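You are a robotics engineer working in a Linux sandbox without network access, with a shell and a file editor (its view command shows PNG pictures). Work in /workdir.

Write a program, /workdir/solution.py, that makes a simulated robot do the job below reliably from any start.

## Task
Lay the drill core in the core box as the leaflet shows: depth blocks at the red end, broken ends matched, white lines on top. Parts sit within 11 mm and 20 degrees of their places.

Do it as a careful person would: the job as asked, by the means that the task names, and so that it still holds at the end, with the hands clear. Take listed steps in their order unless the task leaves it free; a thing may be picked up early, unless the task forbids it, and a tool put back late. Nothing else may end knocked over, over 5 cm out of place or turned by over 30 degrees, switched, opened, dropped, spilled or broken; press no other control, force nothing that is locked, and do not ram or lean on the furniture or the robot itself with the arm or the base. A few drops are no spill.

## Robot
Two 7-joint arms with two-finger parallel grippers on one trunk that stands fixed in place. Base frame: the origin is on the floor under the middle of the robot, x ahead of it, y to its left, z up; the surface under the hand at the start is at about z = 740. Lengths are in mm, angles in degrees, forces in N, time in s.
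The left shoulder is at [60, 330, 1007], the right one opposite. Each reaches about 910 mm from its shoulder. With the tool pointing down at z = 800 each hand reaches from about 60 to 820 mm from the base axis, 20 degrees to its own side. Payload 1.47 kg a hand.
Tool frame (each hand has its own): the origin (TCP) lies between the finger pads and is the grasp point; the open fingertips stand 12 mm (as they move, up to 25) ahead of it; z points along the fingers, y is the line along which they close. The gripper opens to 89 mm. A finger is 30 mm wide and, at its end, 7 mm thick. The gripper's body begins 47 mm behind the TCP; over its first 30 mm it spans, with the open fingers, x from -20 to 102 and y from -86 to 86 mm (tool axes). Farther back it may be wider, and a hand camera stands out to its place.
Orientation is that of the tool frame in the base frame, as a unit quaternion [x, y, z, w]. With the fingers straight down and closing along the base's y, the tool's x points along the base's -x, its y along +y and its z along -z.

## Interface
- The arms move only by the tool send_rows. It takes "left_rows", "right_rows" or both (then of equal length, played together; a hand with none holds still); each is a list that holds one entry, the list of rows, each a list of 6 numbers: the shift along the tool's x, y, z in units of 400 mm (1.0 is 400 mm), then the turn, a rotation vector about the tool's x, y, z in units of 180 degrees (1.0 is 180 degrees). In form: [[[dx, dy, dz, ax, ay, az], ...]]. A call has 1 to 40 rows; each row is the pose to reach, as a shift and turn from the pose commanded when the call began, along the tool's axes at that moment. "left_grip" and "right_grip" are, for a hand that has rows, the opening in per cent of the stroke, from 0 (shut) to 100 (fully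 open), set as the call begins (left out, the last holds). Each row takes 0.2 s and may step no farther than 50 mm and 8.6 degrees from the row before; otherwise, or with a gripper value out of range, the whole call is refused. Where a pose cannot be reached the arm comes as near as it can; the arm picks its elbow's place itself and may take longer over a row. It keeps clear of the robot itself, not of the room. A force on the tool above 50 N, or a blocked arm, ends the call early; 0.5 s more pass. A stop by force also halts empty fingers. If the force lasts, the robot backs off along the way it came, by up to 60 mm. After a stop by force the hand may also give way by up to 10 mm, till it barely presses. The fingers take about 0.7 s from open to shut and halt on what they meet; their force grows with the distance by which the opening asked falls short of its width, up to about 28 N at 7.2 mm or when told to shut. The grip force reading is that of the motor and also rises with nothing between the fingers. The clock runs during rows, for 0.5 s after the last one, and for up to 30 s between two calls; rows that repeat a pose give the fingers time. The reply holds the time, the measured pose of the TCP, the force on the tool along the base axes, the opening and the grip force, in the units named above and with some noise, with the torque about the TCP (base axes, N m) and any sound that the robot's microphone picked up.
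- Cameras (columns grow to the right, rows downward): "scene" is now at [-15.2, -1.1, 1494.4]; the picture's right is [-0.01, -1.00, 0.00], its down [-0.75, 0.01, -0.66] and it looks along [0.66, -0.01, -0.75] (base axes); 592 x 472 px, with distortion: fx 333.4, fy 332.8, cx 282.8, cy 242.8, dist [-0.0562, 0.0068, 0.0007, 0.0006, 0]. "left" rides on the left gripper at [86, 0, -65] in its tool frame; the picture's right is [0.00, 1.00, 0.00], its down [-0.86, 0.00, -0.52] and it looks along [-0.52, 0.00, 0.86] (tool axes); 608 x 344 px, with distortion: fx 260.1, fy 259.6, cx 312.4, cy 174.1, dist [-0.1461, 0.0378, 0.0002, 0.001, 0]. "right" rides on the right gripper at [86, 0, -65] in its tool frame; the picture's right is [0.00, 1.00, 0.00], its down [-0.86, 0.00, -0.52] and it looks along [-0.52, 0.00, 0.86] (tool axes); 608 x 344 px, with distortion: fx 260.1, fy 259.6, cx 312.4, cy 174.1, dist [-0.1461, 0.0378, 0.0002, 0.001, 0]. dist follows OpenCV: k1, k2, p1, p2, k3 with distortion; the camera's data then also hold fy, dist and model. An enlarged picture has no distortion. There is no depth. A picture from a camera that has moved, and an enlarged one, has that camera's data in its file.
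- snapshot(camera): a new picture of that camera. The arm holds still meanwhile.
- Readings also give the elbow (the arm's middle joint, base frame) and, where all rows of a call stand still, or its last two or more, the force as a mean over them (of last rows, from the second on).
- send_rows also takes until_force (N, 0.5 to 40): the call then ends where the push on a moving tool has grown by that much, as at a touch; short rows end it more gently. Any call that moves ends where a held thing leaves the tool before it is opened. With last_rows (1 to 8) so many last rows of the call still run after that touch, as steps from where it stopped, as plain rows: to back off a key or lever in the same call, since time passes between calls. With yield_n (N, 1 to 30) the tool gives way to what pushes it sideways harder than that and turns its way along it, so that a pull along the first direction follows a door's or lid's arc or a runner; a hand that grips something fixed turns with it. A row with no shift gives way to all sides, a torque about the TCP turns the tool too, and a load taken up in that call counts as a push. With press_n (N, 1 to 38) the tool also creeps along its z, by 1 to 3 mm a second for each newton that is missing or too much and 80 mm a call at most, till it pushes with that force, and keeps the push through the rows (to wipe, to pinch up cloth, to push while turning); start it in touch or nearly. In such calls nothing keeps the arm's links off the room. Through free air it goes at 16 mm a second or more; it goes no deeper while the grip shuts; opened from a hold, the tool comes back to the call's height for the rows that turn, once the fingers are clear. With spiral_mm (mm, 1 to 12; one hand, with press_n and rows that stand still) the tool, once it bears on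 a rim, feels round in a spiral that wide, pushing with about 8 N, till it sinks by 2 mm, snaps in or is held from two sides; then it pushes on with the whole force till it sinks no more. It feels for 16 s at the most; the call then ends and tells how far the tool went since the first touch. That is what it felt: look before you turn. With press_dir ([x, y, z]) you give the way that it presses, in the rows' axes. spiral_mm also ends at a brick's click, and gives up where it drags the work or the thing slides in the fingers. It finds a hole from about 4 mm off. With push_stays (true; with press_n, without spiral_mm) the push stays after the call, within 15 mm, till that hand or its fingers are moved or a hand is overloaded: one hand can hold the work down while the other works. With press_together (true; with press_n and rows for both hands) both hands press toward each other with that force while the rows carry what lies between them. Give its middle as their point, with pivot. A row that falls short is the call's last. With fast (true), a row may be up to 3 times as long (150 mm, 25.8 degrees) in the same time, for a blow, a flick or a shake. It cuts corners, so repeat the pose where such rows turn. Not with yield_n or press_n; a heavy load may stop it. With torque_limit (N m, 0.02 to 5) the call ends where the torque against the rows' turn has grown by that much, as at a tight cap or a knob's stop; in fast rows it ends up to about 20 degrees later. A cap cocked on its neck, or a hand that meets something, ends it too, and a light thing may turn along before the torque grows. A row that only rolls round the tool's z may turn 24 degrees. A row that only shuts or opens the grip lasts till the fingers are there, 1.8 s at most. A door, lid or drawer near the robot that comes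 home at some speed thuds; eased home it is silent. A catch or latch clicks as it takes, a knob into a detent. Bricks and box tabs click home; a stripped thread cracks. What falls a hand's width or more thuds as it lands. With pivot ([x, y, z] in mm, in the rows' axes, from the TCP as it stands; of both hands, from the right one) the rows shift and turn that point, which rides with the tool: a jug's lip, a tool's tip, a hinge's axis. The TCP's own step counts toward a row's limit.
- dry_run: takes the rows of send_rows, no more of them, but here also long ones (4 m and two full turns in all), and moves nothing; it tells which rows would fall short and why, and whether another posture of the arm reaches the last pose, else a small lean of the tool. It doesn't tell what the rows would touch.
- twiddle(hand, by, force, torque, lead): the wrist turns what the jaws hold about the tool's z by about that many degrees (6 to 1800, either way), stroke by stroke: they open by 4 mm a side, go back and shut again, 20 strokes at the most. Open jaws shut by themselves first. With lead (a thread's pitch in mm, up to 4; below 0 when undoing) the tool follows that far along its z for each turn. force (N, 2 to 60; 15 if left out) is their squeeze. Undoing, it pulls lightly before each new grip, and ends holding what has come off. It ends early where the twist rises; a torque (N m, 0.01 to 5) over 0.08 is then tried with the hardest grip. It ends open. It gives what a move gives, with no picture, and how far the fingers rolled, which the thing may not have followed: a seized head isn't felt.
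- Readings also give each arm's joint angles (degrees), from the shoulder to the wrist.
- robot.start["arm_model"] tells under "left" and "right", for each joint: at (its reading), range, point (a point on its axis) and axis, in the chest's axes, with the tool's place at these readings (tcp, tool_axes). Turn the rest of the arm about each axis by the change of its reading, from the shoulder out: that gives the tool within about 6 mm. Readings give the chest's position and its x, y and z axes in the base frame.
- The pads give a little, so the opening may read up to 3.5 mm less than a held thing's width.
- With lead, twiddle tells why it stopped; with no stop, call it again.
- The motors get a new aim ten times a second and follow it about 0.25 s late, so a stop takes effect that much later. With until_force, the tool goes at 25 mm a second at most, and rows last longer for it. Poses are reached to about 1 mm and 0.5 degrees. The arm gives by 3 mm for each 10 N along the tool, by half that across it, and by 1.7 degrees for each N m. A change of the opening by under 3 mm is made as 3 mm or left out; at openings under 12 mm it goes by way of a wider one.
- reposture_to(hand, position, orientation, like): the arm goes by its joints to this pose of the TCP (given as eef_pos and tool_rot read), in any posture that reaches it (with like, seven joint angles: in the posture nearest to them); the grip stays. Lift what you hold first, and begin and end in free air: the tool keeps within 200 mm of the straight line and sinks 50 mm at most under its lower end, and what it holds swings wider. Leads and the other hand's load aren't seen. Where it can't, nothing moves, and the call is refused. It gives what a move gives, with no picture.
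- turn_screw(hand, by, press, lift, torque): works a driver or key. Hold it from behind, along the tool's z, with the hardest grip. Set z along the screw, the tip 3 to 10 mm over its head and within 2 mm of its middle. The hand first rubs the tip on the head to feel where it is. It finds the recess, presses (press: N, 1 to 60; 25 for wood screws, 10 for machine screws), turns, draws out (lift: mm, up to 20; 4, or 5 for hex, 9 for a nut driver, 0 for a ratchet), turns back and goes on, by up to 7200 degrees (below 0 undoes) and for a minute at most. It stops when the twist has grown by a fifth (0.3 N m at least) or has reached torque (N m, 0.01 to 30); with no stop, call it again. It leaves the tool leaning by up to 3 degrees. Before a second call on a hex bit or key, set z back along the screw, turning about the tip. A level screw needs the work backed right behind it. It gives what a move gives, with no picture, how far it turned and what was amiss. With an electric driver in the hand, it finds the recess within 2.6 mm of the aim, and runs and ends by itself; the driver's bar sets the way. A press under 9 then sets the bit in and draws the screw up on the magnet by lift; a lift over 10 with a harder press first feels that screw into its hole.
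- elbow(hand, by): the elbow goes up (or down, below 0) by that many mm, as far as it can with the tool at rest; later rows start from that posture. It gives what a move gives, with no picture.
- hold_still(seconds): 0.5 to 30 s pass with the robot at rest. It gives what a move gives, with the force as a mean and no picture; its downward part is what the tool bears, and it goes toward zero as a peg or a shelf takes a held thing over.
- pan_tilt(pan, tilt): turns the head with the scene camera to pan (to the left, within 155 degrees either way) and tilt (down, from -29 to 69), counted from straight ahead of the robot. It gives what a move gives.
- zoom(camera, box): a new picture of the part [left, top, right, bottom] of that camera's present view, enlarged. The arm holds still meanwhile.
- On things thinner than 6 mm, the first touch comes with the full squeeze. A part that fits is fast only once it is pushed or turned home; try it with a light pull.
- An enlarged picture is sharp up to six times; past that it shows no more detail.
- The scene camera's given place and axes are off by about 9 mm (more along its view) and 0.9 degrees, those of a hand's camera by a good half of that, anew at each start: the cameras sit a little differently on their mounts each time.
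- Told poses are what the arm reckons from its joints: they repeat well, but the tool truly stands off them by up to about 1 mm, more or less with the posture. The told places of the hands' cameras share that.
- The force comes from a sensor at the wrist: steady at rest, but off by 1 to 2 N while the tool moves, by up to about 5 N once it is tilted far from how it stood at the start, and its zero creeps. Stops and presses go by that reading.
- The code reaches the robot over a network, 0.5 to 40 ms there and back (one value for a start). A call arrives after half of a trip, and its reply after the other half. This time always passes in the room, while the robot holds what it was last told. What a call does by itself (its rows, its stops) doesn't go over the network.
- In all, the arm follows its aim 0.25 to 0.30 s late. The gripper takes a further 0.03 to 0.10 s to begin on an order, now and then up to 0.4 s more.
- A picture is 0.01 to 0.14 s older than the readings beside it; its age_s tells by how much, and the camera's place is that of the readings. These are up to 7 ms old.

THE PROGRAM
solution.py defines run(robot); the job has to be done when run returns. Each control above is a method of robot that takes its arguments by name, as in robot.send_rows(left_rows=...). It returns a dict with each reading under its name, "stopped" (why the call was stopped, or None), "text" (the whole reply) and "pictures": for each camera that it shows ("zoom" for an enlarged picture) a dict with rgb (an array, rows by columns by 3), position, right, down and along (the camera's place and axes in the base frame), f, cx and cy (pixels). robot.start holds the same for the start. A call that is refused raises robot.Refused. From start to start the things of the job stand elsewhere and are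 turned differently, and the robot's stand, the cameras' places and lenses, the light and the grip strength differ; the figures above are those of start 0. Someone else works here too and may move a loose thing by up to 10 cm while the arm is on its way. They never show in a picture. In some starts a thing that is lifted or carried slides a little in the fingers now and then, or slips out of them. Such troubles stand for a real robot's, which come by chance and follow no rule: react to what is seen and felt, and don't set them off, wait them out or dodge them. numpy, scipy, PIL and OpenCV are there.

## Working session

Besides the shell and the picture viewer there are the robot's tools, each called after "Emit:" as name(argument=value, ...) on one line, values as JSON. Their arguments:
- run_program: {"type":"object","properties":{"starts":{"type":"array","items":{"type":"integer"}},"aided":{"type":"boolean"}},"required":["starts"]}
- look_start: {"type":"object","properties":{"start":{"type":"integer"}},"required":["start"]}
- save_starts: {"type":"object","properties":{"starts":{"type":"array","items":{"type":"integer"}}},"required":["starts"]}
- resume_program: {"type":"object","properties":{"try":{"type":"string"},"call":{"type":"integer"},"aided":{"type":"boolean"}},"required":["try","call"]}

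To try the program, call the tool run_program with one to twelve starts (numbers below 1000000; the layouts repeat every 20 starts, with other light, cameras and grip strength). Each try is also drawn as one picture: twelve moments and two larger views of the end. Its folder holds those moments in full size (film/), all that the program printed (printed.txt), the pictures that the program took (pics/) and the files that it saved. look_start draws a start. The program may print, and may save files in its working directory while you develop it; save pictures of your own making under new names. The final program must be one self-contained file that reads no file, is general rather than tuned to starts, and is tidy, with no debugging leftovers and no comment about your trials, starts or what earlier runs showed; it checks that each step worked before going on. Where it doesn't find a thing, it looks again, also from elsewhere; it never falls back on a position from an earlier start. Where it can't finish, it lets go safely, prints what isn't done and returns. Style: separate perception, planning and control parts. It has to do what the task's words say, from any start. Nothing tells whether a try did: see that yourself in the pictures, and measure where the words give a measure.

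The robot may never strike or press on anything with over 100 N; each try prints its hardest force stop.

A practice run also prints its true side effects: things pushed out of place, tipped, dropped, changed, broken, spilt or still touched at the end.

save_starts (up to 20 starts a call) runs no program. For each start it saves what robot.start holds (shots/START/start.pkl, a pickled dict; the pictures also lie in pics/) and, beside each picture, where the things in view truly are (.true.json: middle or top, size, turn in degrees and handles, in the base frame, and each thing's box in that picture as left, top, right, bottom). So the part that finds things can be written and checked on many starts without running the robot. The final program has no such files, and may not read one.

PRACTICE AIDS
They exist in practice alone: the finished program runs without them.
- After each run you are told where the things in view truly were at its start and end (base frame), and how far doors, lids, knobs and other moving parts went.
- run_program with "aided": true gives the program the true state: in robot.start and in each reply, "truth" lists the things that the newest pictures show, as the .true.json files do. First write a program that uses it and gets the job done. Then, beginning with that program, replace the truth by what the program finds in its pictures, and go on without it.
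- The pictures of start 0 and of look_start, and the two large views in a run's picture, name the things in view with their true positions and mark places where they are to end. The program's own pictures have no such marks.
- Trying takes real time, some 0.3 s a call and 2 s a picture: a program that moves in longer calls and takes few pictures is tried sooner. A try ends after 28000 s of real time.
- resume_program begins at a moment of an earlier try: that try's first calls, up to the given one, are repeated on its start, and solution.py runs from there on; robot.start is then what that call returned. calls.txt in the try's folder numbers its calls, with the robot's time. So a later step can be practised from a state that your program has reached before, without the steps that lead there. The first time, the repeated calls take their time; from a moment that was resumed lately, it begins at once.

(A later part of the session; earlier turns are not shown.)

```bash
cd /workdir && ls && cat build.sh && wc -l src/*.py && cat src/a_head.py
```

```text
build.sh
dev
pics
runs
shots
solution.py
src
start0
v
#!/bin/bash
# usage: build.sh [final | extra dev files...]
cd /workdir
S="src/a_head.py src/b1_edges.py src/b2_look.py src/b3_track.py src/c_plan.py src/d_ctrl.py src/e_job.py"
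if [ "$1" = final ]; then cat $S > solution.py; else cat $S dev/tracer.py "$@" dev/logger.py > solution.py; fi
python -c "import ast;ast.parse(open('solution.py').read());import solution" && wc -l solution.py
  293 src/a_head.py
  237 src/b1_edges.py
  271 src/b2_look.py
   96 src/b3_track.py
  322 src/c_plan.py
  100 src/d_ctrl.py
  308 src/e_job.py
 1627 total
"""Lay the drill core in the core box as the leaflet shows.

Lengths are in mm and angles in degrees.  The parts of this file: the things of the job,
geometry, perception, planning, control, and the job that ties them together.
"""
import functools
import itertools
from collections import namedtuple

import cv2
import numpy as np
from scipy.ndimage import gaussian_filter1d
from scipy.spatial.transform import Rotation

# ======================================================================================
# The things of the job
# ======================================================================================
# Box frame: origin on the table under its middle, x from the red end along the channels.
TABLE = 740.0
BOX_OUTER, BOX_INNER, BOX_SIDE = 183.0, 165.3, 105.0      # half lengths and half width
FLOOR, DIVIDER, WALL = 12.0, 26.0, 50.0                   # heights
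CHANNELS = (62.5, 0.0, -62.5)                             # in the order of the leaflet's steps
CHANNEL_HALF = 20.5
RACK_HALF, RACK_TOP, RACK_RIDGE = (120.0, 95.0), 6.0, 11.0
LEAFLET_HALF, LEAFLET_HEIGHT, LEAFLET_LEAN = 210.0, 300.0, 30.0
LEAFLET_FOOT = (190.0, 5.0)                               # its depth and thickness
BLOCK_HALF, BLOCK_BEVEL = np.array([12.0, 18.0, 23.0]), 0.45
RADIUS, REST = 18.0, 17.4                                 # a piece's radius, its axis' height at rest
LINE_HALF, SEAM_SLANT = 1.35, 2.1

# Colours as log(red / green) and log(green / blue) against the table's grey, and log brightness:
# their means and spreads.
COLOURS = {
    "red": ((0.68, 0.31, 4.1), (0.07, 0.06, 0.6)),
    "brown": ((0.36, 0.45, 4.15), (0.035, 0.055, 0.5)),
    "tan": ((0.20, 0.42, 4.7), (0.03, 0.045, 0.55)),
    "cream": ((0.065, 0.155, 4.95), (0.025, 0.03, 0.5)),
    "grey": ((0.02, 0.04, 4.5), (0.02, 0.025, 0.36)),
    "green": ((-0.14, 0.28, 4.3), (0.05, 0.06, 0.6)),
    "black": ((0.02, 0.02, 3.75), (0.033, 0.038, 0.33)),
    "yellow": ((0.26, 1.15, 4.3), (0.08, 0.33, 0.7)),
    "blue": ((-0.4, -0.57, 4.2), (0.15, 0.13, 0.6)),
    "white": ((0.03, 0.08, 5.0), (0.02, 0.022, 0.4)),
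    "table": ((0.0, 0.0, 5.0), (0.016, 0.02, 0.28)),
    "wood": ((0.275, 0.345, 4.65), (0.035, 0.06, 0.4)),
    "paint": ((1.08, 0.13, 4.3), (0.16, 0.05, 0.6)),
    "paper": ((0.05, 0.14, 5.15), (0.025, 0.03, 0.3)),
}
BACKGROUND = ("table", "wood", "black")
PART_COLOURS = [name for name in COLOURS if name not in ("table", "wood", "paint", "paper")]

# The leaflet, row by row from the red end: the block's colour and label, then the pieces.
# A piece is its two colours, its length along the axis, the slopes dx/dy of its two ends,
# and the place and wave of the colour change.
LEAFLET = (
    ("yellow", "12.0", (("brown", "tan", 63.6, 0.00, 0.44, (5.3, 1.2, 0.0)),
                        ("tan", "red", 87.6, 0.44, -0.25, (-7.1, 0.7, -1.0)),
                        ("red", "cream", 70.4, -0.25, 0.64, (-3.6, -0.4, -1.1)),
                        ("cream", "brown", 73.7, 0.64, 0.00, (4.1, -1.1, -0.2)))),
    ("blue", "12.3", (("brown", "grey", 82.7, 0.00, -0.53, (-6.5, -0.7, 0.9)),
                      ("grey", "tan", 57.4, -0.53, 0.21, (-2.9, 0.4, 1.1)),
                      ("tan", "green", 90.4, 0.21, -0.36, (5.5, 1.1, 0.3)),
                      ("green", "red", 64.8, -0.36, 0.00, (5.1, 0.9, -0.7)))),
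    ("white", "12.6", (("red", "grey", 68.6, 0.00, 0.31, (-2.9, -0.1, -1.1)),
                       ("grey", "cream", 78.3, 0.31, -0.62, (4.7, -1.0, -0.4)),
                       ("cream", "green", 60.7, -0.62, 0.49, (5.1, -1.0, 0.7)),
                       ("green", "black", 87.8, 0.49, 0.00, (-7.0, 0.0, 1.2)))),
)
LEAFLET_GAP = 1.8


class Part:
    """A block or a piece: x runs along its row, z is up when it lies as it should."""

    def __init__(self, colours, half, slopes=(0.0, 0.0), seam=None, label=None):
        self.colours, self.half, self.slopes, self.seam = colours, np.array(half, float), slopes, seam
        self.label, self.is_block = label, seam is None
        self.name = "-".join(colours) + (" block" if self.is_block else " piece")
        self.place = None       # where it belongs, in the box frame
        self.pose = None        # where it was last seen, in the base frame
        self.laid = None        # the same in the box frame, while it lies near its place

    @property
    def faces(self):
        """The sides that it can rest on or be gripped by: (normal, distance from the middle)."""
        if self.is_block:
            return [(s * axis, half) for axis, half in zip(np.eye(3), self.half) for s in (1, -1)]
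        return [(turn(roll * X) @ Z, REST) for roll in range(0, 360, 30)]


def make_rows():
    rows = []
    for y, (colour, label, pieces) in zip(CHANNELS, LEAFLET):
        row = [Part((colour,), BLOCK_HALF, label=label)]
        row += [Part((a, b), (length / 2, REST, REST), (s0, s1), seam)
                for a, b, length, s0, s1, seam in pieces]
        x = -BOX_INNER - 0.5
        for part in row:
            x += LEAFLET_GAP + part.half[0]
            part.place = Pose((x, y, FLOOR + part.half[2]))
            x += part.half[0]
        rows.append(row)
    return rows


# ======================================================================================
# Geometry
# ======================================================================================
X, Y, Z = np.eye(3)
LEAFLET_UP = np.array([np.sin(np.radians(LEAFLET_LEAN)), 0.0, np.cos(np.radians(LEAFLET_LEAN))])


def unit(v):
    return v / np.maximum(np.linalg.norm(v, axis=-1, keepdims=True), 1e-9)


def wrap(angle):
    return (angle + 180.0) % 360.0 - 180.0


def azimuth(v):
    return float(np.degrees(np.arctan2(v[1], v[0])))


def turn(vector):
    """Rotation matrix of a rotation vector in degrees."""
    return cv2.Rodrigues(np.radians(np.asarray(vector, float)))[0]


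def turn_vector(R):
    return Rotation.from_matrix(R).as_rotvec(degrees=True)


def turn_between(a, b):
    """The least rotation that takes one direction to another."""
    axis = np.cross(a, b)
    return turn(unit(axis) * np.degrees(np.arctan2(np.linalg.norm(axis), a @ b)))


def angle_between(A, B):
    return float(np.degrees(np.arccos(np.clip((np.trace(A.T @ B) - 1) / 2, -1, 1))))


class Pose:
    """A rigid frame; `a @ b` chains frames, `a @ points` maps points out of the frame."""

    def __init__(self, p=(0, 0, 0), R=np.eye(3)):
        self.p, self.R = np.array(p, float), R

    def __matmul__(self, other):
        if isinstance(other, Pose):
            return Pose(self.p + self.R @ other.p, self.R @ other.R)
        return np.asarray(other, float) @ self.R.T + self.p

    @property
    def inv(self):
        return Pose(-self.p @ self.R, self.R.T)

    @property
    def yaw(self):
        return azimuth(self.R[:, 0])

    def shifted(self, d):
        return Pose(self.p + d, self.R)

    def at_height(self, z):
        return Pose((self.p[0], self.p[1], z), self.R)


def flat_pose(x, y, z, yaw):
    return Pose((x, y, z), turn(yaw * Z))


def near(a, b, distance, angle):
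    return np.linalg.norm(a.p - b.p) < distance and angle_between(a.R, b.R) < angle


def upright(pose):
    """The pose rolled about its x until its z points up as far as it can."""
    return pose @ Pose(R=turn(np.degrees(np.arctan2(-pose.R[2, 1], pose.R[2, 2])) * X))


def grid(xs, ys, zs):
    return np.stack(np.meshgrid(xs, ys, zs), -1).reshape(-1, 3).astype(float)


class Solid(namedtuple("Solid", "pose half")):
    """An oriented box."""

    def distance(self, points):
        d = np.abs((points - self.pose.p) @ self.pose.R) - self.half
        return np.linalg.norm(np.maximum(d, 0), axis=-1) + np.minimum(d.max(-1), 0)

    def hides(self, eye, points):
        """Which points does the box hide from the eye?"""
        start = self.pose.inv @ eye
        way = self.pose.inv @ points - start
        way = np.where(np.abs(way) < 1e-9, 1e-9, way)
        a, b = (-self.half - start) / way, (self.half - start) / way
        enter, leave = np.minimum(a, b).max(-1), np.maximum(a, b).min(-1)
        return (enter < leave) & (leave > 0) & (enter < 1 - 1.5 / np.linalg.norm(way, axis=-1))


def solid(frame, low, high):
    low, high = np.array(low, float), np.array(high, float)
    return Solid(frame @ Pose((low + high) / 2), np.abs(high - low) / 2)


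def box_walls(box):
    return [solid(box, (s * BOX_INNER, -BOX_SIDE, 0), (s * BOX_OUTER, BOX_SIDE, WALL)) for s in (-1, 1)]


def box_solids(box):
    sides = sorted([-BOX_SIDE, BOX_SIDE] + [y + s * CHANNEL_HALF for y in CHANNELS for s in (-1, 1)])
    dividers = [solid(box, (-BOX_INNER, a, 0), (BOX_INNER, b, DIVIDER))
                for a, b in zip(sides[::2], sides[1::2])]
    return box_walls(box) + dividers + [solid(box, (-BOX_OUTER, -BOX_SIDE, 0), (BOX_OUTER, BOX_SIDE, FLOOR))]


def part_solid(part, pose):
    low, high = (part.half + X * RADIUS * abs(slope) for slope in part.slopes)
    return solid(pose if part.is_block else upright(pose), -low, high)


def leaflet_solids(leaflet):
    depth, thickness = LEAFLET_FOOT
    face = leaflet @ Pose(thickness * Z, turn(LEAFLET_LEAN * Y))
    return [solid(face, (0, -LEAFLET_HALF, 0), (12, LEAFLET_HALF, LEAFLET_HEIGHT)),
            solid(leaflet, (0, -LEAFLET_HALF, 0), (depth, LEAFLET_HALF, thickness))]


class World:
    """What is known about the things on the table."""

    def __init__(self):
        self.rows = make_rows()
        self.parts = [part for row in self.rows for part in row]
        self.box = self.leaflet = None
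        self.racks = []

    def obstacles(self, but=None):
        solids = box_solids(self.box) if self.box else []
        solids += leaflet_solids(self.leaflet) if self.leaflet else []
        solids += [solid(rack, (-RACK_HALF[0], -RACK_HALF[1], 0), (*RACK_HALF, RACK_RIDGE)) for rack in self.racks]
        return solids + [part_solid(part, part.pose) for part in self.parts if part is not but and part.pose]

    def ground(self, pose):
        """The height of what a part lies on: a channel, a rack's groove or its ridges, or the table."""
        floors = [(self.box, (BOX_INNER, BOX_SIDE), FLOOR)]
        floors += [(rack, RACK_HALF, RACK_TOP if abs(rack.R[:, 1] @ pose.R[:, 0]) < 0.2 else RACK_RIDGE)
                   for rack in self.racks]
        return TABLE + max(height * (np.abs(frame.inv @ pose.p)[:2] < half).all() for frame, half, height in floors)

    def note_part(self, part, pose):
        part.pose = pose
        in_place = pose and near(pose, self.box @ part.place, 15.0, 25.0)
        part.laid = self.box.inv @ pose if in_place else None

    def note_box(self, pose):
        self.box = flat_pose(*pose.p[:2], TABLE, pose.yaw)
        for part in self.parts:
            if part.laid:
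                part.pose = self.box @ part.laid


# The hand.  Its heading is the way from the fingers to the camera, its tilt lifts the camera
# about the closing line, and its lean lifts one finger.
STROKE, FINGER_HALF = 88.8, 15.0
CAMERA_PLACE, CAMERA_VIEW = np.array([86.0, 0.0, -65.0]), unit(np.array([-0.52, 0.0, 0.855]))


def hand_axes(heading, tilt=0.0, lean=0.0):
    return turn(heading * Z) @ turn((180.0 + lean) * X) @ turn(tilt * Y)


def hand_angles(R):
    return np.degrees([np.arctan2(R[0, 1], -R[1, 1]), np.arctan2(R[2, 0], -R[2, 2]),
                       np.arcsin(np.clip(-R[2, 1], -1, 1))])


def fingertip(opening):
    """How far the fingertips stand ahead of the TCP."""
    return float(np.interp(opening, (0, 24, 36, 53, 70, 89), (24.3, 25.0, 24.4, 22.3, 18.5, 12.2)))


def finger_solids(tool, opening, grow=0.0):
    tip, inner = fingertip(opening), opening / 2
    steps = ((0, 18, 7), (18, 34, 12), (34, 50, 24), (50, 72, 42))
    return [solid(tool, (-FINGER_HALF - grow, s * (inner - grow), tip - a + grow),
                  (FINGER_HALF + grow, s * (inner + thick + grow), tip - b))
            for s in (-1, 1) for a, b, thick in steps]
```

```bash
cd /workdir && cat src/c_plan.py
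```

```text
# ======================================================================================
# Planning: reach, clearance and paths
# ======================================================================================
SIDES = {"left": 1, "right": -1}
SHOULDER = {"left": np.array([60.0, 330.0, 1007.0]), "right": np.array([60.0, -330.0, 1007.0])}
WRIST_BACK, WRIST_OFFSET, ARM_LENGTH = 246.8, 76.0, 638.0
HOVER = 68.0            # from a resting place up to where the hand looks and travels


def surface_points(solids, spacing):
    points = []
    for s in solids:
        cube = grid(*[np.linspace(-1, 1, int(2 * half / spacing) + 2) for half in s.half])
        points.append(s.pose @ (cube[np.abs(cube).max(-1) == 1] * s.half))
    return np.vstack(points)


HAND_BODY = surface_points([solid(Pose(), (-20, -62, -47), (20, 62, -77)),
                            solid(Pose(), (62, -22, -47), (104, 22, -90)),
                            solid(Pose(), (-42, -62, -77), (42, 62, -150)),
                            solid(Pose(), (-55, -55, -150), (55, 55, -290))], 20.0)


@functools.cache
def finger_points(opening):
    return surface_points(finger_solids(Pose(), opening), 8.0)


def clearance(points, obstacles, enough=30.0):
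    """The least distance of some points from the table and the obstacles, up to `enough`."""
    low, high = points.min(0), points.max(0)
    middle, size = (low + high) / 2, np.linalg.norm(high - low) / 2
    least = min(enough, low[2] - TABLE)
    for s in obstacles:
        if least > 0 and s.distance(middle) - size < least:
            least = min(least, s.distance(points).min())
    return least


def wrist_roll(side, tool):
    """The hand's heading from the way out of the shoulder; the last joint ends near 180."""
    wrist = tool.p - WRIST_BACK * tool.R[:, 2]
    return wrap(hand_angles(tool.R)[0] - azimuth(wrist - SHOULDER[side]))


def spare_reach(side, tool):
    """By how much the arm could reach farther; below zero the pose is out of reach."""
    way = (tool.p - WRIST_BACK * tool.R[:, 2] - SHOULDER[side]) @ tool.R
    stretch = np.hypot(np.hypot(way[0], way[1]) - WRIST_OFFSET, way[2])
    return min(ARM_LENGTH - stretch, stretch - 200.0, 3 * (158.0 - abs(wrist_roll(side, tool))))


def joint_guess(side, tool):
    """Joint angles near those of the elbow-up posture for a pose."""
    swing = -SIDES[side] * azimuth(tool.p - SHOULDER[side]) - 10.0
    return [swing, 10.0, 10.0, 110.0, 0.0, 70.0, float(SIDES[side] * wrist_roll(side, tool))]


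def above(tool, height=HOVER):
    """The tool drawn up from a thing, square to its closing line."""
    line = tool.R[:, 1]
    return tool.shifted(height * unit(Z - line[2] * line))


def sweep(side, start, end, step=34.0, swing=7.5):
    """Poses from one to another, easing in and out, turning the way that the wrist allows."""
    a, b = hand_angles(start.R), hand_angles(end.R)
    change = wrist_roll(side, end) - wrist_roll(side, start)
    b[0] = a[0] + change + wrap(b[0] - a[0] - change)
    size = max(np.linalg.norm(end.p - start.p) / step, np.abs(b - a).sum() / swing)
    pace = np.ones(max(1, int(np.ceil(size + min(size, 1.0) - 1e-6))))
    pace[[0, -1]] = 0.5
    return [Pose(start.p + f * (end.p - start.p), hand_axes(*(a + f * (b - a))))
            for f in np.cumsum(pace) / pace.sum()]


def plan_path(world, side, start, end, opening, load=()):
    """A way through free air that stays in reach; `load` holds solids in the tool's frame."""
    def margin(poses):
        return min(min(spare_reach(side, pose) + 2.0, clearance(pose @ HAND_BODY, obstacles, 15.0) - 15.0,
                       clearance(pose @ lowest, obstacles, 6.0) - 6.0) for pose in poses)

    obstacles, lowest = world.obstacles(), np.vstack([finger_points(round(opening))[::3],
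                                                      *(surface_points([s], 15.0) for s in load)])
    level = max(start.p[2], end.p[2])
    turning = np.array([520.0, SIDES[side] * 250.0, level + 20.0])
    routes = ([], [Pose(start.p, end.R)], [Pose(end.p, start.R)],
              *([start.at_height(level + rise), end.at_height(level + rise)] for rise in (0.0, 45.0)),
              [Pose(turning, start.R), Pose(turning, end.R)])
    wanted, options = margin([start, end]) - 1.0, []
    for route in routes:
        stops = [start, *route, end]
        path = [pose for a, b in zip(stops, stops[1:]) for pose in sweep(side, a, b)]
        options.append((margin(path), path))
        if options[-1][0] >= wanted:
            break
    return max(options, key=lambda option: option[0])[1]


def ready_pose(side):
    return Pose((520.0, SIDES[side] * 420.0, 980.0), hand_axes(0.0))


def park_pose(side):
    return Pose((440.0, SIDES[side] * 610.0, 900.0), hand_axes(0.0))


def view_pose(point, heading, tilt, distance):
    """The tool's pose from which the hand's camera looks at a point of the table."""
    R = hand_axes(heading, tilt)
    return Pose(np.array([point[0], point[1], TABLE + 25.0]) - R @ (CAMERA_PLACE + distance * CAMERA_VIEW), R)


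def box_views(side, box):
    s = SIDES[side]
    return [view_pose(box.p + (-20, s * aside, 0), s * heading, tilt, distance) for aside, heading, tilt, distance
            in ((0, 90, 0, 250), (0, 0, 20, 270), (60, -90, 31, 270), (140, -90, 0, 220))]


def side_views(side):
    s = SIDES[side]
    return [view_pose(point, -s * 90, 20, 280) for point in ((700, s * 345), (530, s * 370))]


def close_views(world, side, point):
    """Up to two poses from which a hand sees a point of the table from different sides."""
    def baseline(pose):
        return np.linalg.norm(pose @ CAMERA_PLACE - first @ CAMERA_PLACE)

    obstacles, target = world.obstacles(), np.array([point[0], point[1], TABLE + 60.0])
    poses = [view_pose(point, heading, tilt, 230) for tilt in (25, 5, 45, 65) for heading in (-90, 90, -45, 45, 0)]
    poses = [pose for pose in poses if spare_reach(side, pose) > 10 and clearance(pose @ HAND_BODY, obstacles) > 25
             and not (world.leaflet and leaflet_solids(world.leaflet)[0].hides(pose @ CAMERA_PLACE, target))]
    if len(poses) < 2:
        return poses
    first = poses[0]
    return [first, max(poses[1:], key=lambda pose: min(baseline(pose), 150.0) - 0.3 * angle_between(pose.R, first.R))]


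# ======================================================================================
# Planning: grasps and where to take a part
# ======================================================================================
# A grasp is the tool's pose in the part's frame.  The hand comes down `aside` of it.
Grasp = namedtuple("Grasp", "cost pose width opening aside square")
Transfer = namedtuple("Transfer", "cost side grasp target final")

# (cost, the hand's tilt, how far the fingertips reach past the part's middle)
PIECE_HOLDS = ((0, 0, 4), (10, 10, 4), (20, 20, 4), (28, 28, 4), (30, 0, 1.5), (40, 10, 1.5), (24, 20, 10),
               (32, 30, 10), (45, 45, 12), (60, 60, 12), (40, -15, 8), (55, -30, 10), (130, 0, -0.5), (170, 0, -2.5))
BLOCK_HOLDS = (*((tilt, tilt, 2) for tilt in range(0, 61, 10)), (55, 50, 8), (65, 60, 8), (50, -30, 2), (55, -30, 8))
# (cost, room between the open fingers and the part, how far the hand stands aside)
APPROACHES = ((0, 22, 0), (15, 10, 0), (45, 22, 8), (45, 22, -8), (90, 22, 17), (90, 22, -17))
ROOM_TO_RELEASE, RELAY_COST = 8.0, 55.0


def closing_lines(part, up):
    """The nearly level lines along which a part can be gripped, in its frame.

    Each is (cost, line, width, square).  A block in a tight spot may be taken askew to its faces.
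    """
    lines = [(abs(normal @ up) * 60, normal, 2 * half, True) for normal, half in part.faces if abs(normal @ up) < 0.55]
    if part.is_block:
        vertical = np.eye(3)[np.abs(up).argmax()]
        askew = [(cost + 40 + 2 * abs(angle), turn(angle * vertical) @ line)
                 for cost, line, _, _ in lines for angle in (-15, 15, -30, 30) if line @ vertical == 0]
        lines += [(cost, line, 2 * np.abs(line) @ part.half, False) for cost, line in askew]
    elif abs(up[0]) < 0.7 and min(line[0] for line in lines) > 3:
        lines += [(20, s * unit(np.cross(X, up)), 2 * REST, True) for s in (1, -1)]
    return lines


def grasps(part, pose):
    """The grasps on a part that lies at a pose, the plainest first."""
    found, up = [], pose.R[2]
    shifts, holds = ((0, 6, -6), BLOCK_HOLDS) if part.is_block else ((0, 14, -14), PIECE_HOLDS)
    for line_cost, line, width, square in closing_lines(part, up):
        ways = [s * axis for axis in (*np.eye(3), np.cross(X, line)) for s in (1, -1)
                if abs(axis @ line) < 1e-6 and axis @ axis > 0.999]
        down = min(ways, key=up.dot)
        forward = np.cross(line, down)
        for (hold_cost, tilt, depth), shift in itertools.product(holds, shifts):
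            R = np.stack([forward, line, down], 1) @ turn(tilt * Y)
            slope, bite = np.tan(np.radians(max(abs(tilt), 1))), depth + (10 if part.is_block else 1)
            back = np.sign(tilt) * (min(bite / slope, 2 * FINGER_HALF / np.hypot(1, slope)) - bite * slope) / 2
            corner = depth * down + (shift - back) * forward
            tool = Pose(corner - R @ (-FINGER_HALF * np.sign(tilt), 0, fingertip(width)), R)
            found += [Grasp(line_cost + hold_cost + 2 * abs(shift) + cost, tool, width, width + room, aside, square)
                      for cost, room, aside in APPROACHES]
    return sorted(found, key=lambda grasp: grasp.cost)


def approach(pose, grasp):
    return pose @ grasp.pose @ Pose(grasp.aside * Y)


def settled(part, grasp, tool, opening):
    """The grasp once the fingers have shut: they centre the part, and most often turn a block square."""
    pose = part.pose.inv @ tool
    normal, half = max(part.faces, key=lambda face: face[0] @ pose.R[:, 1])
    if part.is_block and opening < 2 * half + 2.0:
        pose, grasp = Pose(R=turn_between(pose.R[:, 1], normal)) @ pose, grasp._replace(width=2 * half, square=True)
    return grasp._replace(pose=pose.shifted(-(pose.p @ pose.R[:, 1]) * pose.R[:, 1]))


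def stance_cost(side, tool, opening, obstacles, sink=0.0):
    """What it costs to stand the hand here and above here; infinite if it can't be done."""
    _, tilt, lean = hand_angles(tool.R)
    if not (abs(lean) < 34 and -36 < tilt < 66):
        return np.inf
    spare = min(spare_reach(side, tool), spare_reach(side, above(tool)))
    if spare < 0:
        return np.inf
    room = np.inf
    for points, heights, keep_off in ((finger_points(round(opening)), (sink, 25.0), 0.0), (HAND_BODY, (0, HOVER), 8.0)):
        for height in heights:
            room = min(room, clearance(above(tool, height) @ points, obstacles, keep_off + 3.0) - keep_off)
            if room < 0.5:
                return np.inf
    return max(0.0, 20.0 - spare) * 0.6 + (3.0 - room) * 2.0


def release_cost(side, grasp, target, final, obstacles):
    """In the box the fingertips may come to rest on the dividers just before the part lands."""
    tool = target @ grasp.pose
    _, tilt, lean = hand_angles(tool.R)
    if final and not (grasp.square and abs(lean) < 7 and -20 < tilt < 42):
        return np.inf
    return stance_cost(side, tool, grasp.width + ROOM_TO_RELEASE, obstacles, 2.5 if final else 0.0)


def best_transfer(options, targets, final, obstacles, limit=np.inf):
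    """The cheapest way to one of the targets; an option is (side, grasp, what taking it costs)."""
    best = None
    for side, grasp, take_cost in options:
        if grasp.cost > limit:
            break
        for target in targets:
            tool = target @ grasp.pose
            if abs(hand_angles(tool.R)[2]) > 34 or spare_reach(side, tool) < 0:
                continue
            if grasp.cost + take_cost() >= limit:
                break
            cost = grasp.cost + take_cost() + release_cost(side, grasp, target, final, obstacles)
            cost += 0.02 * abs(wrist_roll(side, tool))
            if cost < limit:
                best, limit = Transfer(cost, side, grasp, target, final), cost
    return best


def pick_options(part, pose, obstacles, failed=()):
    def take_cost(side, grasp):
        again = sum(t.side == side and near(t.grasp.pose, grasp.pose, 3.0, 5.0) for t in failed)
        return stance_cost(side, approach(pose, grasp), grasp.opening, obstacles) + 25.0 * again

    return [(side, grasp, functools.cache(functools.partial(take_cost, side, grasp)))
            for grasp in grasps(part, pose) for side in SIDES]


def free_spots(obstacles):
    spots = grid((400, 365, 330), (0, -80, 80, -160, 160), TABLE + 5.0)
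    return [spot for spot in spots if min(s.distance(spot) for s in obstacles) > 80][:2]


def plan_relay(world, part, options, obstacles):
    """To a free spot for a new grasp: as near upright as can be, and then within reach of its place."""
    for spot in free_spots(obstacles):
        for normal, height in sorted(part.faces, key=lambda face: -face[0][2]):
            tipped = turn_between(normal, Z) if normal[2] > -0.99 else turn(180 * X)
            rests = [Pose((*spot[:2], TABLE + height), R @ tipped) for R in yaws(0, 360, 45) @ world.box.R]
            while relay := best_transfer(options, rests, False, obstacles):
                onward = pick_options(part, relay.target, obstacles)
                if normal[2] < 0.99 or best_transfer(onward, [world.box @ part.place], True, obstacles, RELAY_COST):
                    return relay
                rests.remove(relay.target)
    return None


def plan_move(world, part, options):
    """Straight into the part's place, unless a relay over a free spot is the surer way."""
    obstacles = world.obstacles(but=part)
    direct = best_transfer(options, [world.box @ part.place], True, obstacles)
    if direct and direct.cost < RELAY_COST:
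        return direct
    relay = plan_relay(world, part, options, obstacles)
    return direct if direct and (relay is None or direct.cost < relay.cost + RELAY_COST) else relay


def plan_pick(world, part, failed):
    """The next transfer of a lying part, shunning the grasps that have `failed`."""
    return plan_move(world, part, pick_options(part, part.pose, world.obstacles(but=part), failed))


def plan_release(world, part, side, grasp):
    """Where to take a part that is already in the hand."""
    return plan_move(world, part, [(side, grasp._replace(cost=0.0), lambda: 0.0)])


def seat(world, part):
    """Where a part is let into its channel, and where it is then slid to against the one before."""
    row = next(row for row in world.rows if part in row)
    k, (x, y, _) = row.index(part), part.place.p
    low, high = -BOX_INNER + part.half[0], BOX_INNER - part.half[0]
    for other in row:
        if other is not part and other.laid:
            way = 1 if row.index(other) < k else -1
            end = other.laid @ (way * other.half[0] * X)
            touching = end[0] + other.slopes[way > 0] * (y - end[1]) + way * part.half[0]
            low, high = (max(low, touching), high) if way > 0 else (low, min(high, touching))
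    middle = (low + high) / 2
    rest = min(middle, max(low + 0.7, x if part is row[-1] else x - 0.7 * (k + 1)))
    entry = min(middle, max(rest, low + 5.0))
    return [world.box @ part.place.shifted((at - x) * X) for at in (entry, rest)]


def is_done(part):
    """Does it lie well within the task's bounds, and leave room for the parts after it?"""
    if not part.laid:
        return False
    along, across, up = part.laid.p - part.place.p
    return -8.0 < along < 4.0 and abs(across) < 6.0 and abs(up) < 5.0 and angle_between(part.laid.R, part.place.R) < 12.0
```

```bash
cd /workdir && cat src/d_ctrl.py src/e_job.py
```

```text
# ======================================================================================
# Control
# ======================================================================================
class Head:
    """The scene camera."""

    def __init__(self, robot):
        self.robot, self.camera, self.view = robot, Camera(), None

    def look(self, pan=0.0, tilt=52.0):
        self.robot.pan_tilt(pan=pan, tilt=tilt)
        self.view = Picture(self.robot.snapshot(camera="scene")["pictures"]["scene"], self.camera)
        return self.view

    def zoom(self, point, reach=190.0):
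        """An enlarged picture of the table round a point, within the last view."""
        corners = self.view.project(grid((-reach, reach), (-reach, reach), (0, 50)) + (point[0], point[1], TABLE))
        box = np.r_[np.maximum(corners.min(0), 0), np.minimum(corners.max(0), self.view.size)]
        reply = self.robot.zoom(camera="scene", box=box.round().astype(int).tolist())
        return Picture(reply["pictures"]["zoom"], self.camera)


class Arm:
    """One arm: its readings, its camera and its moves."""

    def __init__(self, robot, side):
        self.robot, self.side, self.camera = robot, side, Camera()
        self.read(robot.start)

    def read(self, reply):
        self.pose = Pose(reply[self.side + "_eef_pos"], Rotation.from_quat(reply[self.side + "_tool_rot"]).as_matrix())
        self.opening = reply[self.side + "_gripper_width"]
        self.joints = reply[self.side + "_joint angles"]
        self.stopped = reply.get("stopped")

    def is_at(self, pose):
        return near(self.pose, pose, 6.0, 2.0)

    @property
    def is_holding(self):
        """Have the fingers, told to shut, halted on a part?"""
        return self.opening > 18.0

    @property
    def is_twisted(self):
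        """Has the upper arm or the wrist turned over?  Then the reach is shorter and the readings less true."""
        return abs(self.joints[2]) > 50.0 or abs(self.joints[4]) > 90.0 or self.joints[5] < 0.0

    def look(self):
        data = self.robot.snapshot(camera=self.side)["pictures"][self.side]
        return Picture(data, self.camera, finger_solids(self.pose, self.opening + 5.0, 1.5))

    def follow(self, path, opening=None, **options):
        """Go along poses; True if the last one was reached."""
        grip = {} if opening is None else {self.side + "_grip": float(np.clip(100.0 * opening / STROKE, 0, 100))}
        goal = path[-1]
        while path:
            count = 1
            while count < min(len(path), 40) and angle_between(self.pose.R, path[count].R) < 165.0:
                count += 1
            steps, path = [self.pose.inv @ pose for pose in path[:count]], path[count:]
            rows = [np.r_[step.p / 400.0, turn_vector(step.R) / 180.0].tolist() for step in steps]
            self.read(self.robot.send_rows(**{self.side + "_rows": [rows]}, **grip, **options))
            if self.stopped:
                return False
            if path:
                path = sweep(self.side, self.pose, path[0]) + path[1:]
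        return self.is_at(goal)

    def move(self, goal, step=34.0):
        return self.follow(sweep(self.side, self.pose, goal, step) + [goal])

    def feel(self, legs, force):
        """Go to each (pose, step) in turn, as far as the first touch."""
        path = []
        for pose, step in legs:
            path += sweep(self.side, path[-1] if path else self.pose, pose, step, 2.0)
        self.follow(path, until_force=force)

    def grip(self, opening):
        self.follow([self.pose], opening)

    def release(self):
        """Open by a hair, so that the part slides down between the fingers; then open and rise."""
        width = self.opening
        self.grip(width + 1.7)
        self.grip(width + ROOM_TO_RELEASE)
        self.move(above(self.pose), 20.0)

    def reposture(self, goal):
        """Go to a pose by the joints, into the elbow-up posture; False if that is refused."""
        try:
            self.read(self.robot.reposture_to(hand=self.side, position=goal.p.tolist(),
                                              orientation=Rotation.from_matrix(goal.R).as_quat().tolist(),
                                              like=joint_guess(self.side, goal)))
        except self.robot.Refused:
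            return False
        return True


# ======================================================================================
# The job
# ======================================================================================
TABLE_TILES = ((610, 0), (480, 330), (480, -330), (780, 330), (780, -330), (380, 0))


class Stuck(Exception):
    """The job can't go on."""


class Job:
    def __init__(self, robot):
        self.world, self.head = World(), Head(robot)
        self.arms = {side: Arm(robot, side) for side in SIDES}
        self.held = None        # (arm, part, grasp) while a part is in a hand

    # ---- getting about ----------------------------------------------------------------
    def go(self, arm, goal, opening=None):
        load = [part_solid(self.held[1], self.held[2].pose.inv)] if self.held and self.held[0] is arm else []
        path = plan_path(self.world, arm.side, arm.pose, goal, opening or arm.opening, load)
        return arm.follow(path + [goal], opening)

    def straighten(self, arm):
        if arm.is_twisted and self.go(arm, ready_pose(arm.side)):
            arm.reposture(ready_pose(arm.side))

    def travel(self, arm, goal, opening=None):
        """Go to a pose through free air; where a twisted arm falls short, straighten it and go again."""
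        if self.go(arm, goal, opening):
            return True
        if arm.stopped or not arm.is_twisted:
            return False
        self.straighten(arm)
        return not arm.stopped and self.go(arm, goal, opening)

    def park(self, arm):
        for _ in range(2):
            if not arm.is_at(park_pose(arm.side)):
                self.straighten(arm)
                if not self.travel(arm, park_pose(arm.side)):
                    arm.move(arm.pose.shifted(40.0 * Z))

    def park_both(self):
        for arm in self.arms.values():
            self.park(arm)

    def use(self, side):
        """The arm of a side, with the other one out of its way."""
        for arm in self.arms.values():
            if arm.side != side:
                self.park(arm)
        self.straighten(self.arms[side])
        return self.arms[side]

    def pictures_from(self, arm, poses):
        pictures = []
        for pose in poses:
            self.travel(arm, pose, STROKE)
            pictures.append(arm.look())
        return pictures

    # ---- finding things ---------------------------------------------------------------
    def find_fixtures(self):
        """Find the box, the leaflet and the racks with the scene camera; its view is left on them."""
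        world, box = self.world, None
        for pan, tilt in ((0, 52), (0, 42), (12, 48), (-12, 48)):
            view = self.head.look(pan, tilt)
            balance([view])
            box, world.leaflet = find_box([view]), find_leaflet([view]) or world.leaflet
            if box and world.leaflet:
                break
        if box is None:
            raise Stuck("the core box was not found")
        world.racks = [rack for rack in (find_rack([view], s) for s in SIDES.values()) if rack]
        world.note_box(box)

    def calibrate(self, arm):
        for _ in range(2):
            box = calibrate_hand(self.pictures_from(arm, box_views(arm.side, self.world.box)), self.world.box)
            if box:
                return self.world.note_box(box)
            self.park(arm)
            self.find_fixtures()
        raise Stuck(f"the {arm.side} hand's camera did not make out the core box")

    def survey(self):
        world, views = self.world, {}
        for side, arm in self.arms.items():
            arm.reposture(ready_pose(side))
            self.park(arm)
        self.find_fixtures()
        for side in SIDES:
            arm = self.use(side)
            self.calibrate(arm)
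            views[side] = self.pictures_from(arm, side_views(side))
        self.park_both()
        apparent = find_box([self.head.look()]) or world.box
        calibrate_scene(self.head.zoom(world.box.p), apparent, world.box)
        world.leaflet = find_leaflet([self.head.view]) or world.leaflet
        if world.leaflet:
            world.leaflet = refine_leaflet([self.head.view, *views["left"], *views["right"]], world)
        world.racks = [rack for rack in (find_rack([self.head.view], s) for s in SIDES.values()) if rack]
        for least_support in (0.75, 0.55):
            for part in sorted(world.parts, key=lambda part: part.is_block):
                if part.pose is None:
                    finds = [find_part(views[side], world, part, (640, s * 380), 280, least_support)
                             for side, s in SIDES.items()]
                    found = max(filter(None, finds), key=merit, default=None)
                    world.note_part(part, found and found.pose)
        for part in world.parts:
            if part.pose is None:
                self.locate(part)

    def places_to_look(self, part, last_seen):
        """Where the part was last, then where the scene camera shows it, then all over the table."""
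        if last_seen is not None:
            yield last_seen
        self.park_both()
        finds = (find_part([self.head.zoom(tile)], self.world, part, tile, 200) for tile in TABLE_TILES)
        for found in sorted(filter(None, finds), key=lambda found: -found.support)[:3]:
            yield found.pose.p
        yield from TABLE_TILES

    def locate(self, part, last_seen=None, side=None):
        """Search for a part with the hands' cameras, and look at its neighbours anew."""
        world = self.world
        for point in self.places_to_look(part, last_seen):
            own = "left" if point[1] > 0 else "right"
            arm = self.use(side if side and abs(point[1]) < 150 else own)
            pictures = self.pictures_from(arm, close_views(world, arm.side, point))
            found = pictures and find_part(pictures, world, part, point, 160)
            if found:
                world.note_part(part, found.pose)
                for other in world.parts:
                    if other.pose and np.linalg.norm(other.pose.p - part.pose.p) < 130:
                        self.check(other, pictures)
                return
        world.note_part(part, None)

    def check(self, part, pictures):
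        """Note the part's pose if the pictures show it about where it was."""
        pose = track_lying(pictures, self.world, part)
        if pose:
            self.world.note_part(part, pose)
        return pose is not None

    def check_box(self, arm, picture):
        """Note the box's pose from above it, or seek it anew if it has been moved."""
        load = [part_solid(self.held[1], arm.pose @ self.held[2].pose.inv)] if self.held else []
        box = track_box(picture, self.world, load)
        if box:
            self.world.note_box(box)
        else:
            self.park_both()
            self.find_fixtures()
        return box is not None

    def inspect(self):
        """Look over the box with the hands clear, and closer at any part that seems out of place."""
        self.park_both()
        picture = self.head.zoom(self.world.box.p)
        if not track_box(picture, self.world):
            self.find_fixtures()
        for part in self.world.parts:
            if part.laid:
                pose = track_lying([picture], self.world, part)
                if pose is None or not near(pose, part.pose, 5.0, 12.0):
                    self.locate(part, part.pose.p)

    # ---- moving a part ----------------------------------------------------------------
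    def lies_as_planned(self, arm, part):
        """Look at a part from above it, and seek it if it has gone."""
        planned = part.pose
        if self.check(part, [arm.look()]):
            return near(part.pose, planned, 6.0, 9.0)
        self.locate(part, planned.p, arm.side)
        return False

    def pick(self, arm, part, grasp):
        """Grasp a part from above it and lift it.  False if the grasp did not come off."""
        tool = approach(part.pose, grasp)
        arm.move(above(tool, 34.0))
        arm.feel([(tool, 5.0)], 12.0 if abs(grasp.aside) > 10 else 5.0)
        if np.linalg.norm(arm.pose.p - tool.p) < 4.5:
            arm.grip(0.0)
            if arm.is_holding and arm.opening < grasp.width + 5.0:
                self.held = arm, part, settled(part, grasp, arm.pose, arm.opening)
                self.world.note_part(part, None)
                arm.move(above(arm.pose), 20.0)
                return True
            arm.grip(grasp.opening)
        arm.move(above(tool), 20.0)
        return False

    def carry(self, plan):
        """Bring the held part to the plan's target and let it go there.  False if it is not let go."""
        arm, part, grasp = self.held
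        for _ in range(3):
            if not near(grasp.pose, plan.grasp.pose, 8.0, 6.0):
                plan = plan_release(self.world, part, arm.side, grasp)
            target = plan and (seat(self.world, part)[0] if plan.final else plan.target)
            if not (target and arm.is_holding and self.travel(arm, above(target @ grasp.pose)) and arm.is_holding):
                return False
            picture = arm.look()
            grasp = grasp._replace(pose=track_held(picture, part, arm.pose, grasp.pose) or grasp.pose)
            self.held = arm, part, grasp
            ready = near(grasp.pose, plan.grasp.pose, 8.0, 6.0) and (not plan.final or self.check_box(arm, picture))
            if ready and (self.lower_into_box(picture) if plan.final else self.lower_onto(target)):
                self.let_go()
                return True
        return False

    def lower_into_box(self, picture):
        """Let the held part down into its channel by feel; if it doesn't get there, rise again."""
        arm, part, grasp = self.held
        load = part_solid(part, arm.pose @ grasp.pose.inv)
        picture.blinds.append(load)
        for other in self.world.parts:
            if other.laid and abs(other.place.p - part.place.p)[1] < 1 and near(other.pose, load.pose, 130.0, 180.0):
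                self.check(other, [picture])
        entry, rest = (pose @ grasp.pose for pose in seat(self.world, part))
        arm.move(above(entry, 46.0))
        if arm.is_holding:
            arm.feel([(above(entry, 9.0), 5.0), (above(rest, 7.0), 2.5), (above(rest, -4.0), 1.5)], 3.0)
        if 5.0 < arm.pose.p[2] - rest.p[2] < 11.0 and arm.is_holding:
            back = arm.pose.shifted(self.world.box.R[:, 0])
            arm.move(back)
            arm.feel([(back.at_height(rest.p[2] - 4.0), 1.5)], 5.0)
        if arm.pose.p[2] - rest.p[2] <= 5.5 and arm.is_holding:
            return True
        arm.move(arm.pose.at_height(entry.p[2] + HOVER), 20.0)
        return False

    def lower_onto(self, target):
        """Let the held part down by feel; an early touch is felt for a second time."""
        arm, _, grasp = self.held
        tool = target @ grasp.pose
        for force in (3.0, 5.0):
            if arm.is_holding and arm.pose.p[2] > tool.p[2] + 6.0:
                arm.feel([(above(tool, 6.0), 5.0), (above(tool, -10.0), 2.0)], force)
        return arm.is_holding

    def let_go(self):
        """Release the part where it stands, and see how it has come to lie."""
        (arm, part, grasp), self.held = self.held, None
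        pose = arm.pose @ grasp.pose.inv
        self.world.note_part(part, grounded(self.world, part, pose, 8.0) or pose)
        arm.release()
        if not self.check(part, [arm.look()]):
            self.locate(part, pose.p, arm.side)

    def set_aside(self):
        """Put the held part down on a free spot as it hangs; if it has slipped out, find it."""
        arm, part, grasp = self.held
        if arm.is_holding:
            pose = Pose(R=arm.pose.R) @ grasp.pose.inv
            spots = free_spots(self.world.obstacles()) or [arm.pose.p]
            target = Pose((*spots[0][:2], TABLE + np.abs(pose.R[2]) @ part.half), pose.R)
            if not self.travel(arm, above(target @ grasp.pose)):
                target = (arm.pose @ grasp.pose.inv).at_height(target.p[2])
            if arm.is_holding and self.lower_onto(target):
                return self.let_go()
        self.held, fell_at = None, (arm.pose @ grasp.pose.inv).p
        arm.move(arm.pose.at_height(max(arm.pose.p[2], TABLE + 125.0)), 20.0)
        self.locate(part, fell_at, arm.side)

    def lay(self, part):
        """Bring a part into its place, in as many moves as it takes."""
        failed = []
        if part.pose is None:
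            self.locate(part)
        for _ in range(14):
            plan = part.pose and not is_done(part) and plan_pick(self.world, part, failed)
            if not plan:
                return
            arm = self.use(plan.side)
            arrived = self.travel(arm, above(approach(part.pose, plan.grasp)), plan.grasp.opening)
            if arrived and not self.lies_as_planned(arm, part):
                continue
            if not (arrived and self.pick(arm, part, plan.grasp) and self.carry(plan)):
                failed.append(plan)
            if self.held:
                self.set_aside()

    def work(self):
        self.survey()
        for _ in range(3):
            for part in self.world.parts:
                self.lay(part)
            self.inspect()
            if all(is_done(part) for part in self.world.parts):
                break

    def finish(self):
        if self.held:
            self.set_aside()
        self.park_both()


def run(robot):
    job = Job(robot)
    for step in (job.work, job.finish):
        try:
            step()
        except (Stuck, robot.Refused) as problem:
            print("Stopped:", problem)
    left_over = [part.name for part in job.world.parts if not is_done(part)]
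    print("Not in place: " + ", ".join(left_over) if left_over else "The core is laid.")
```

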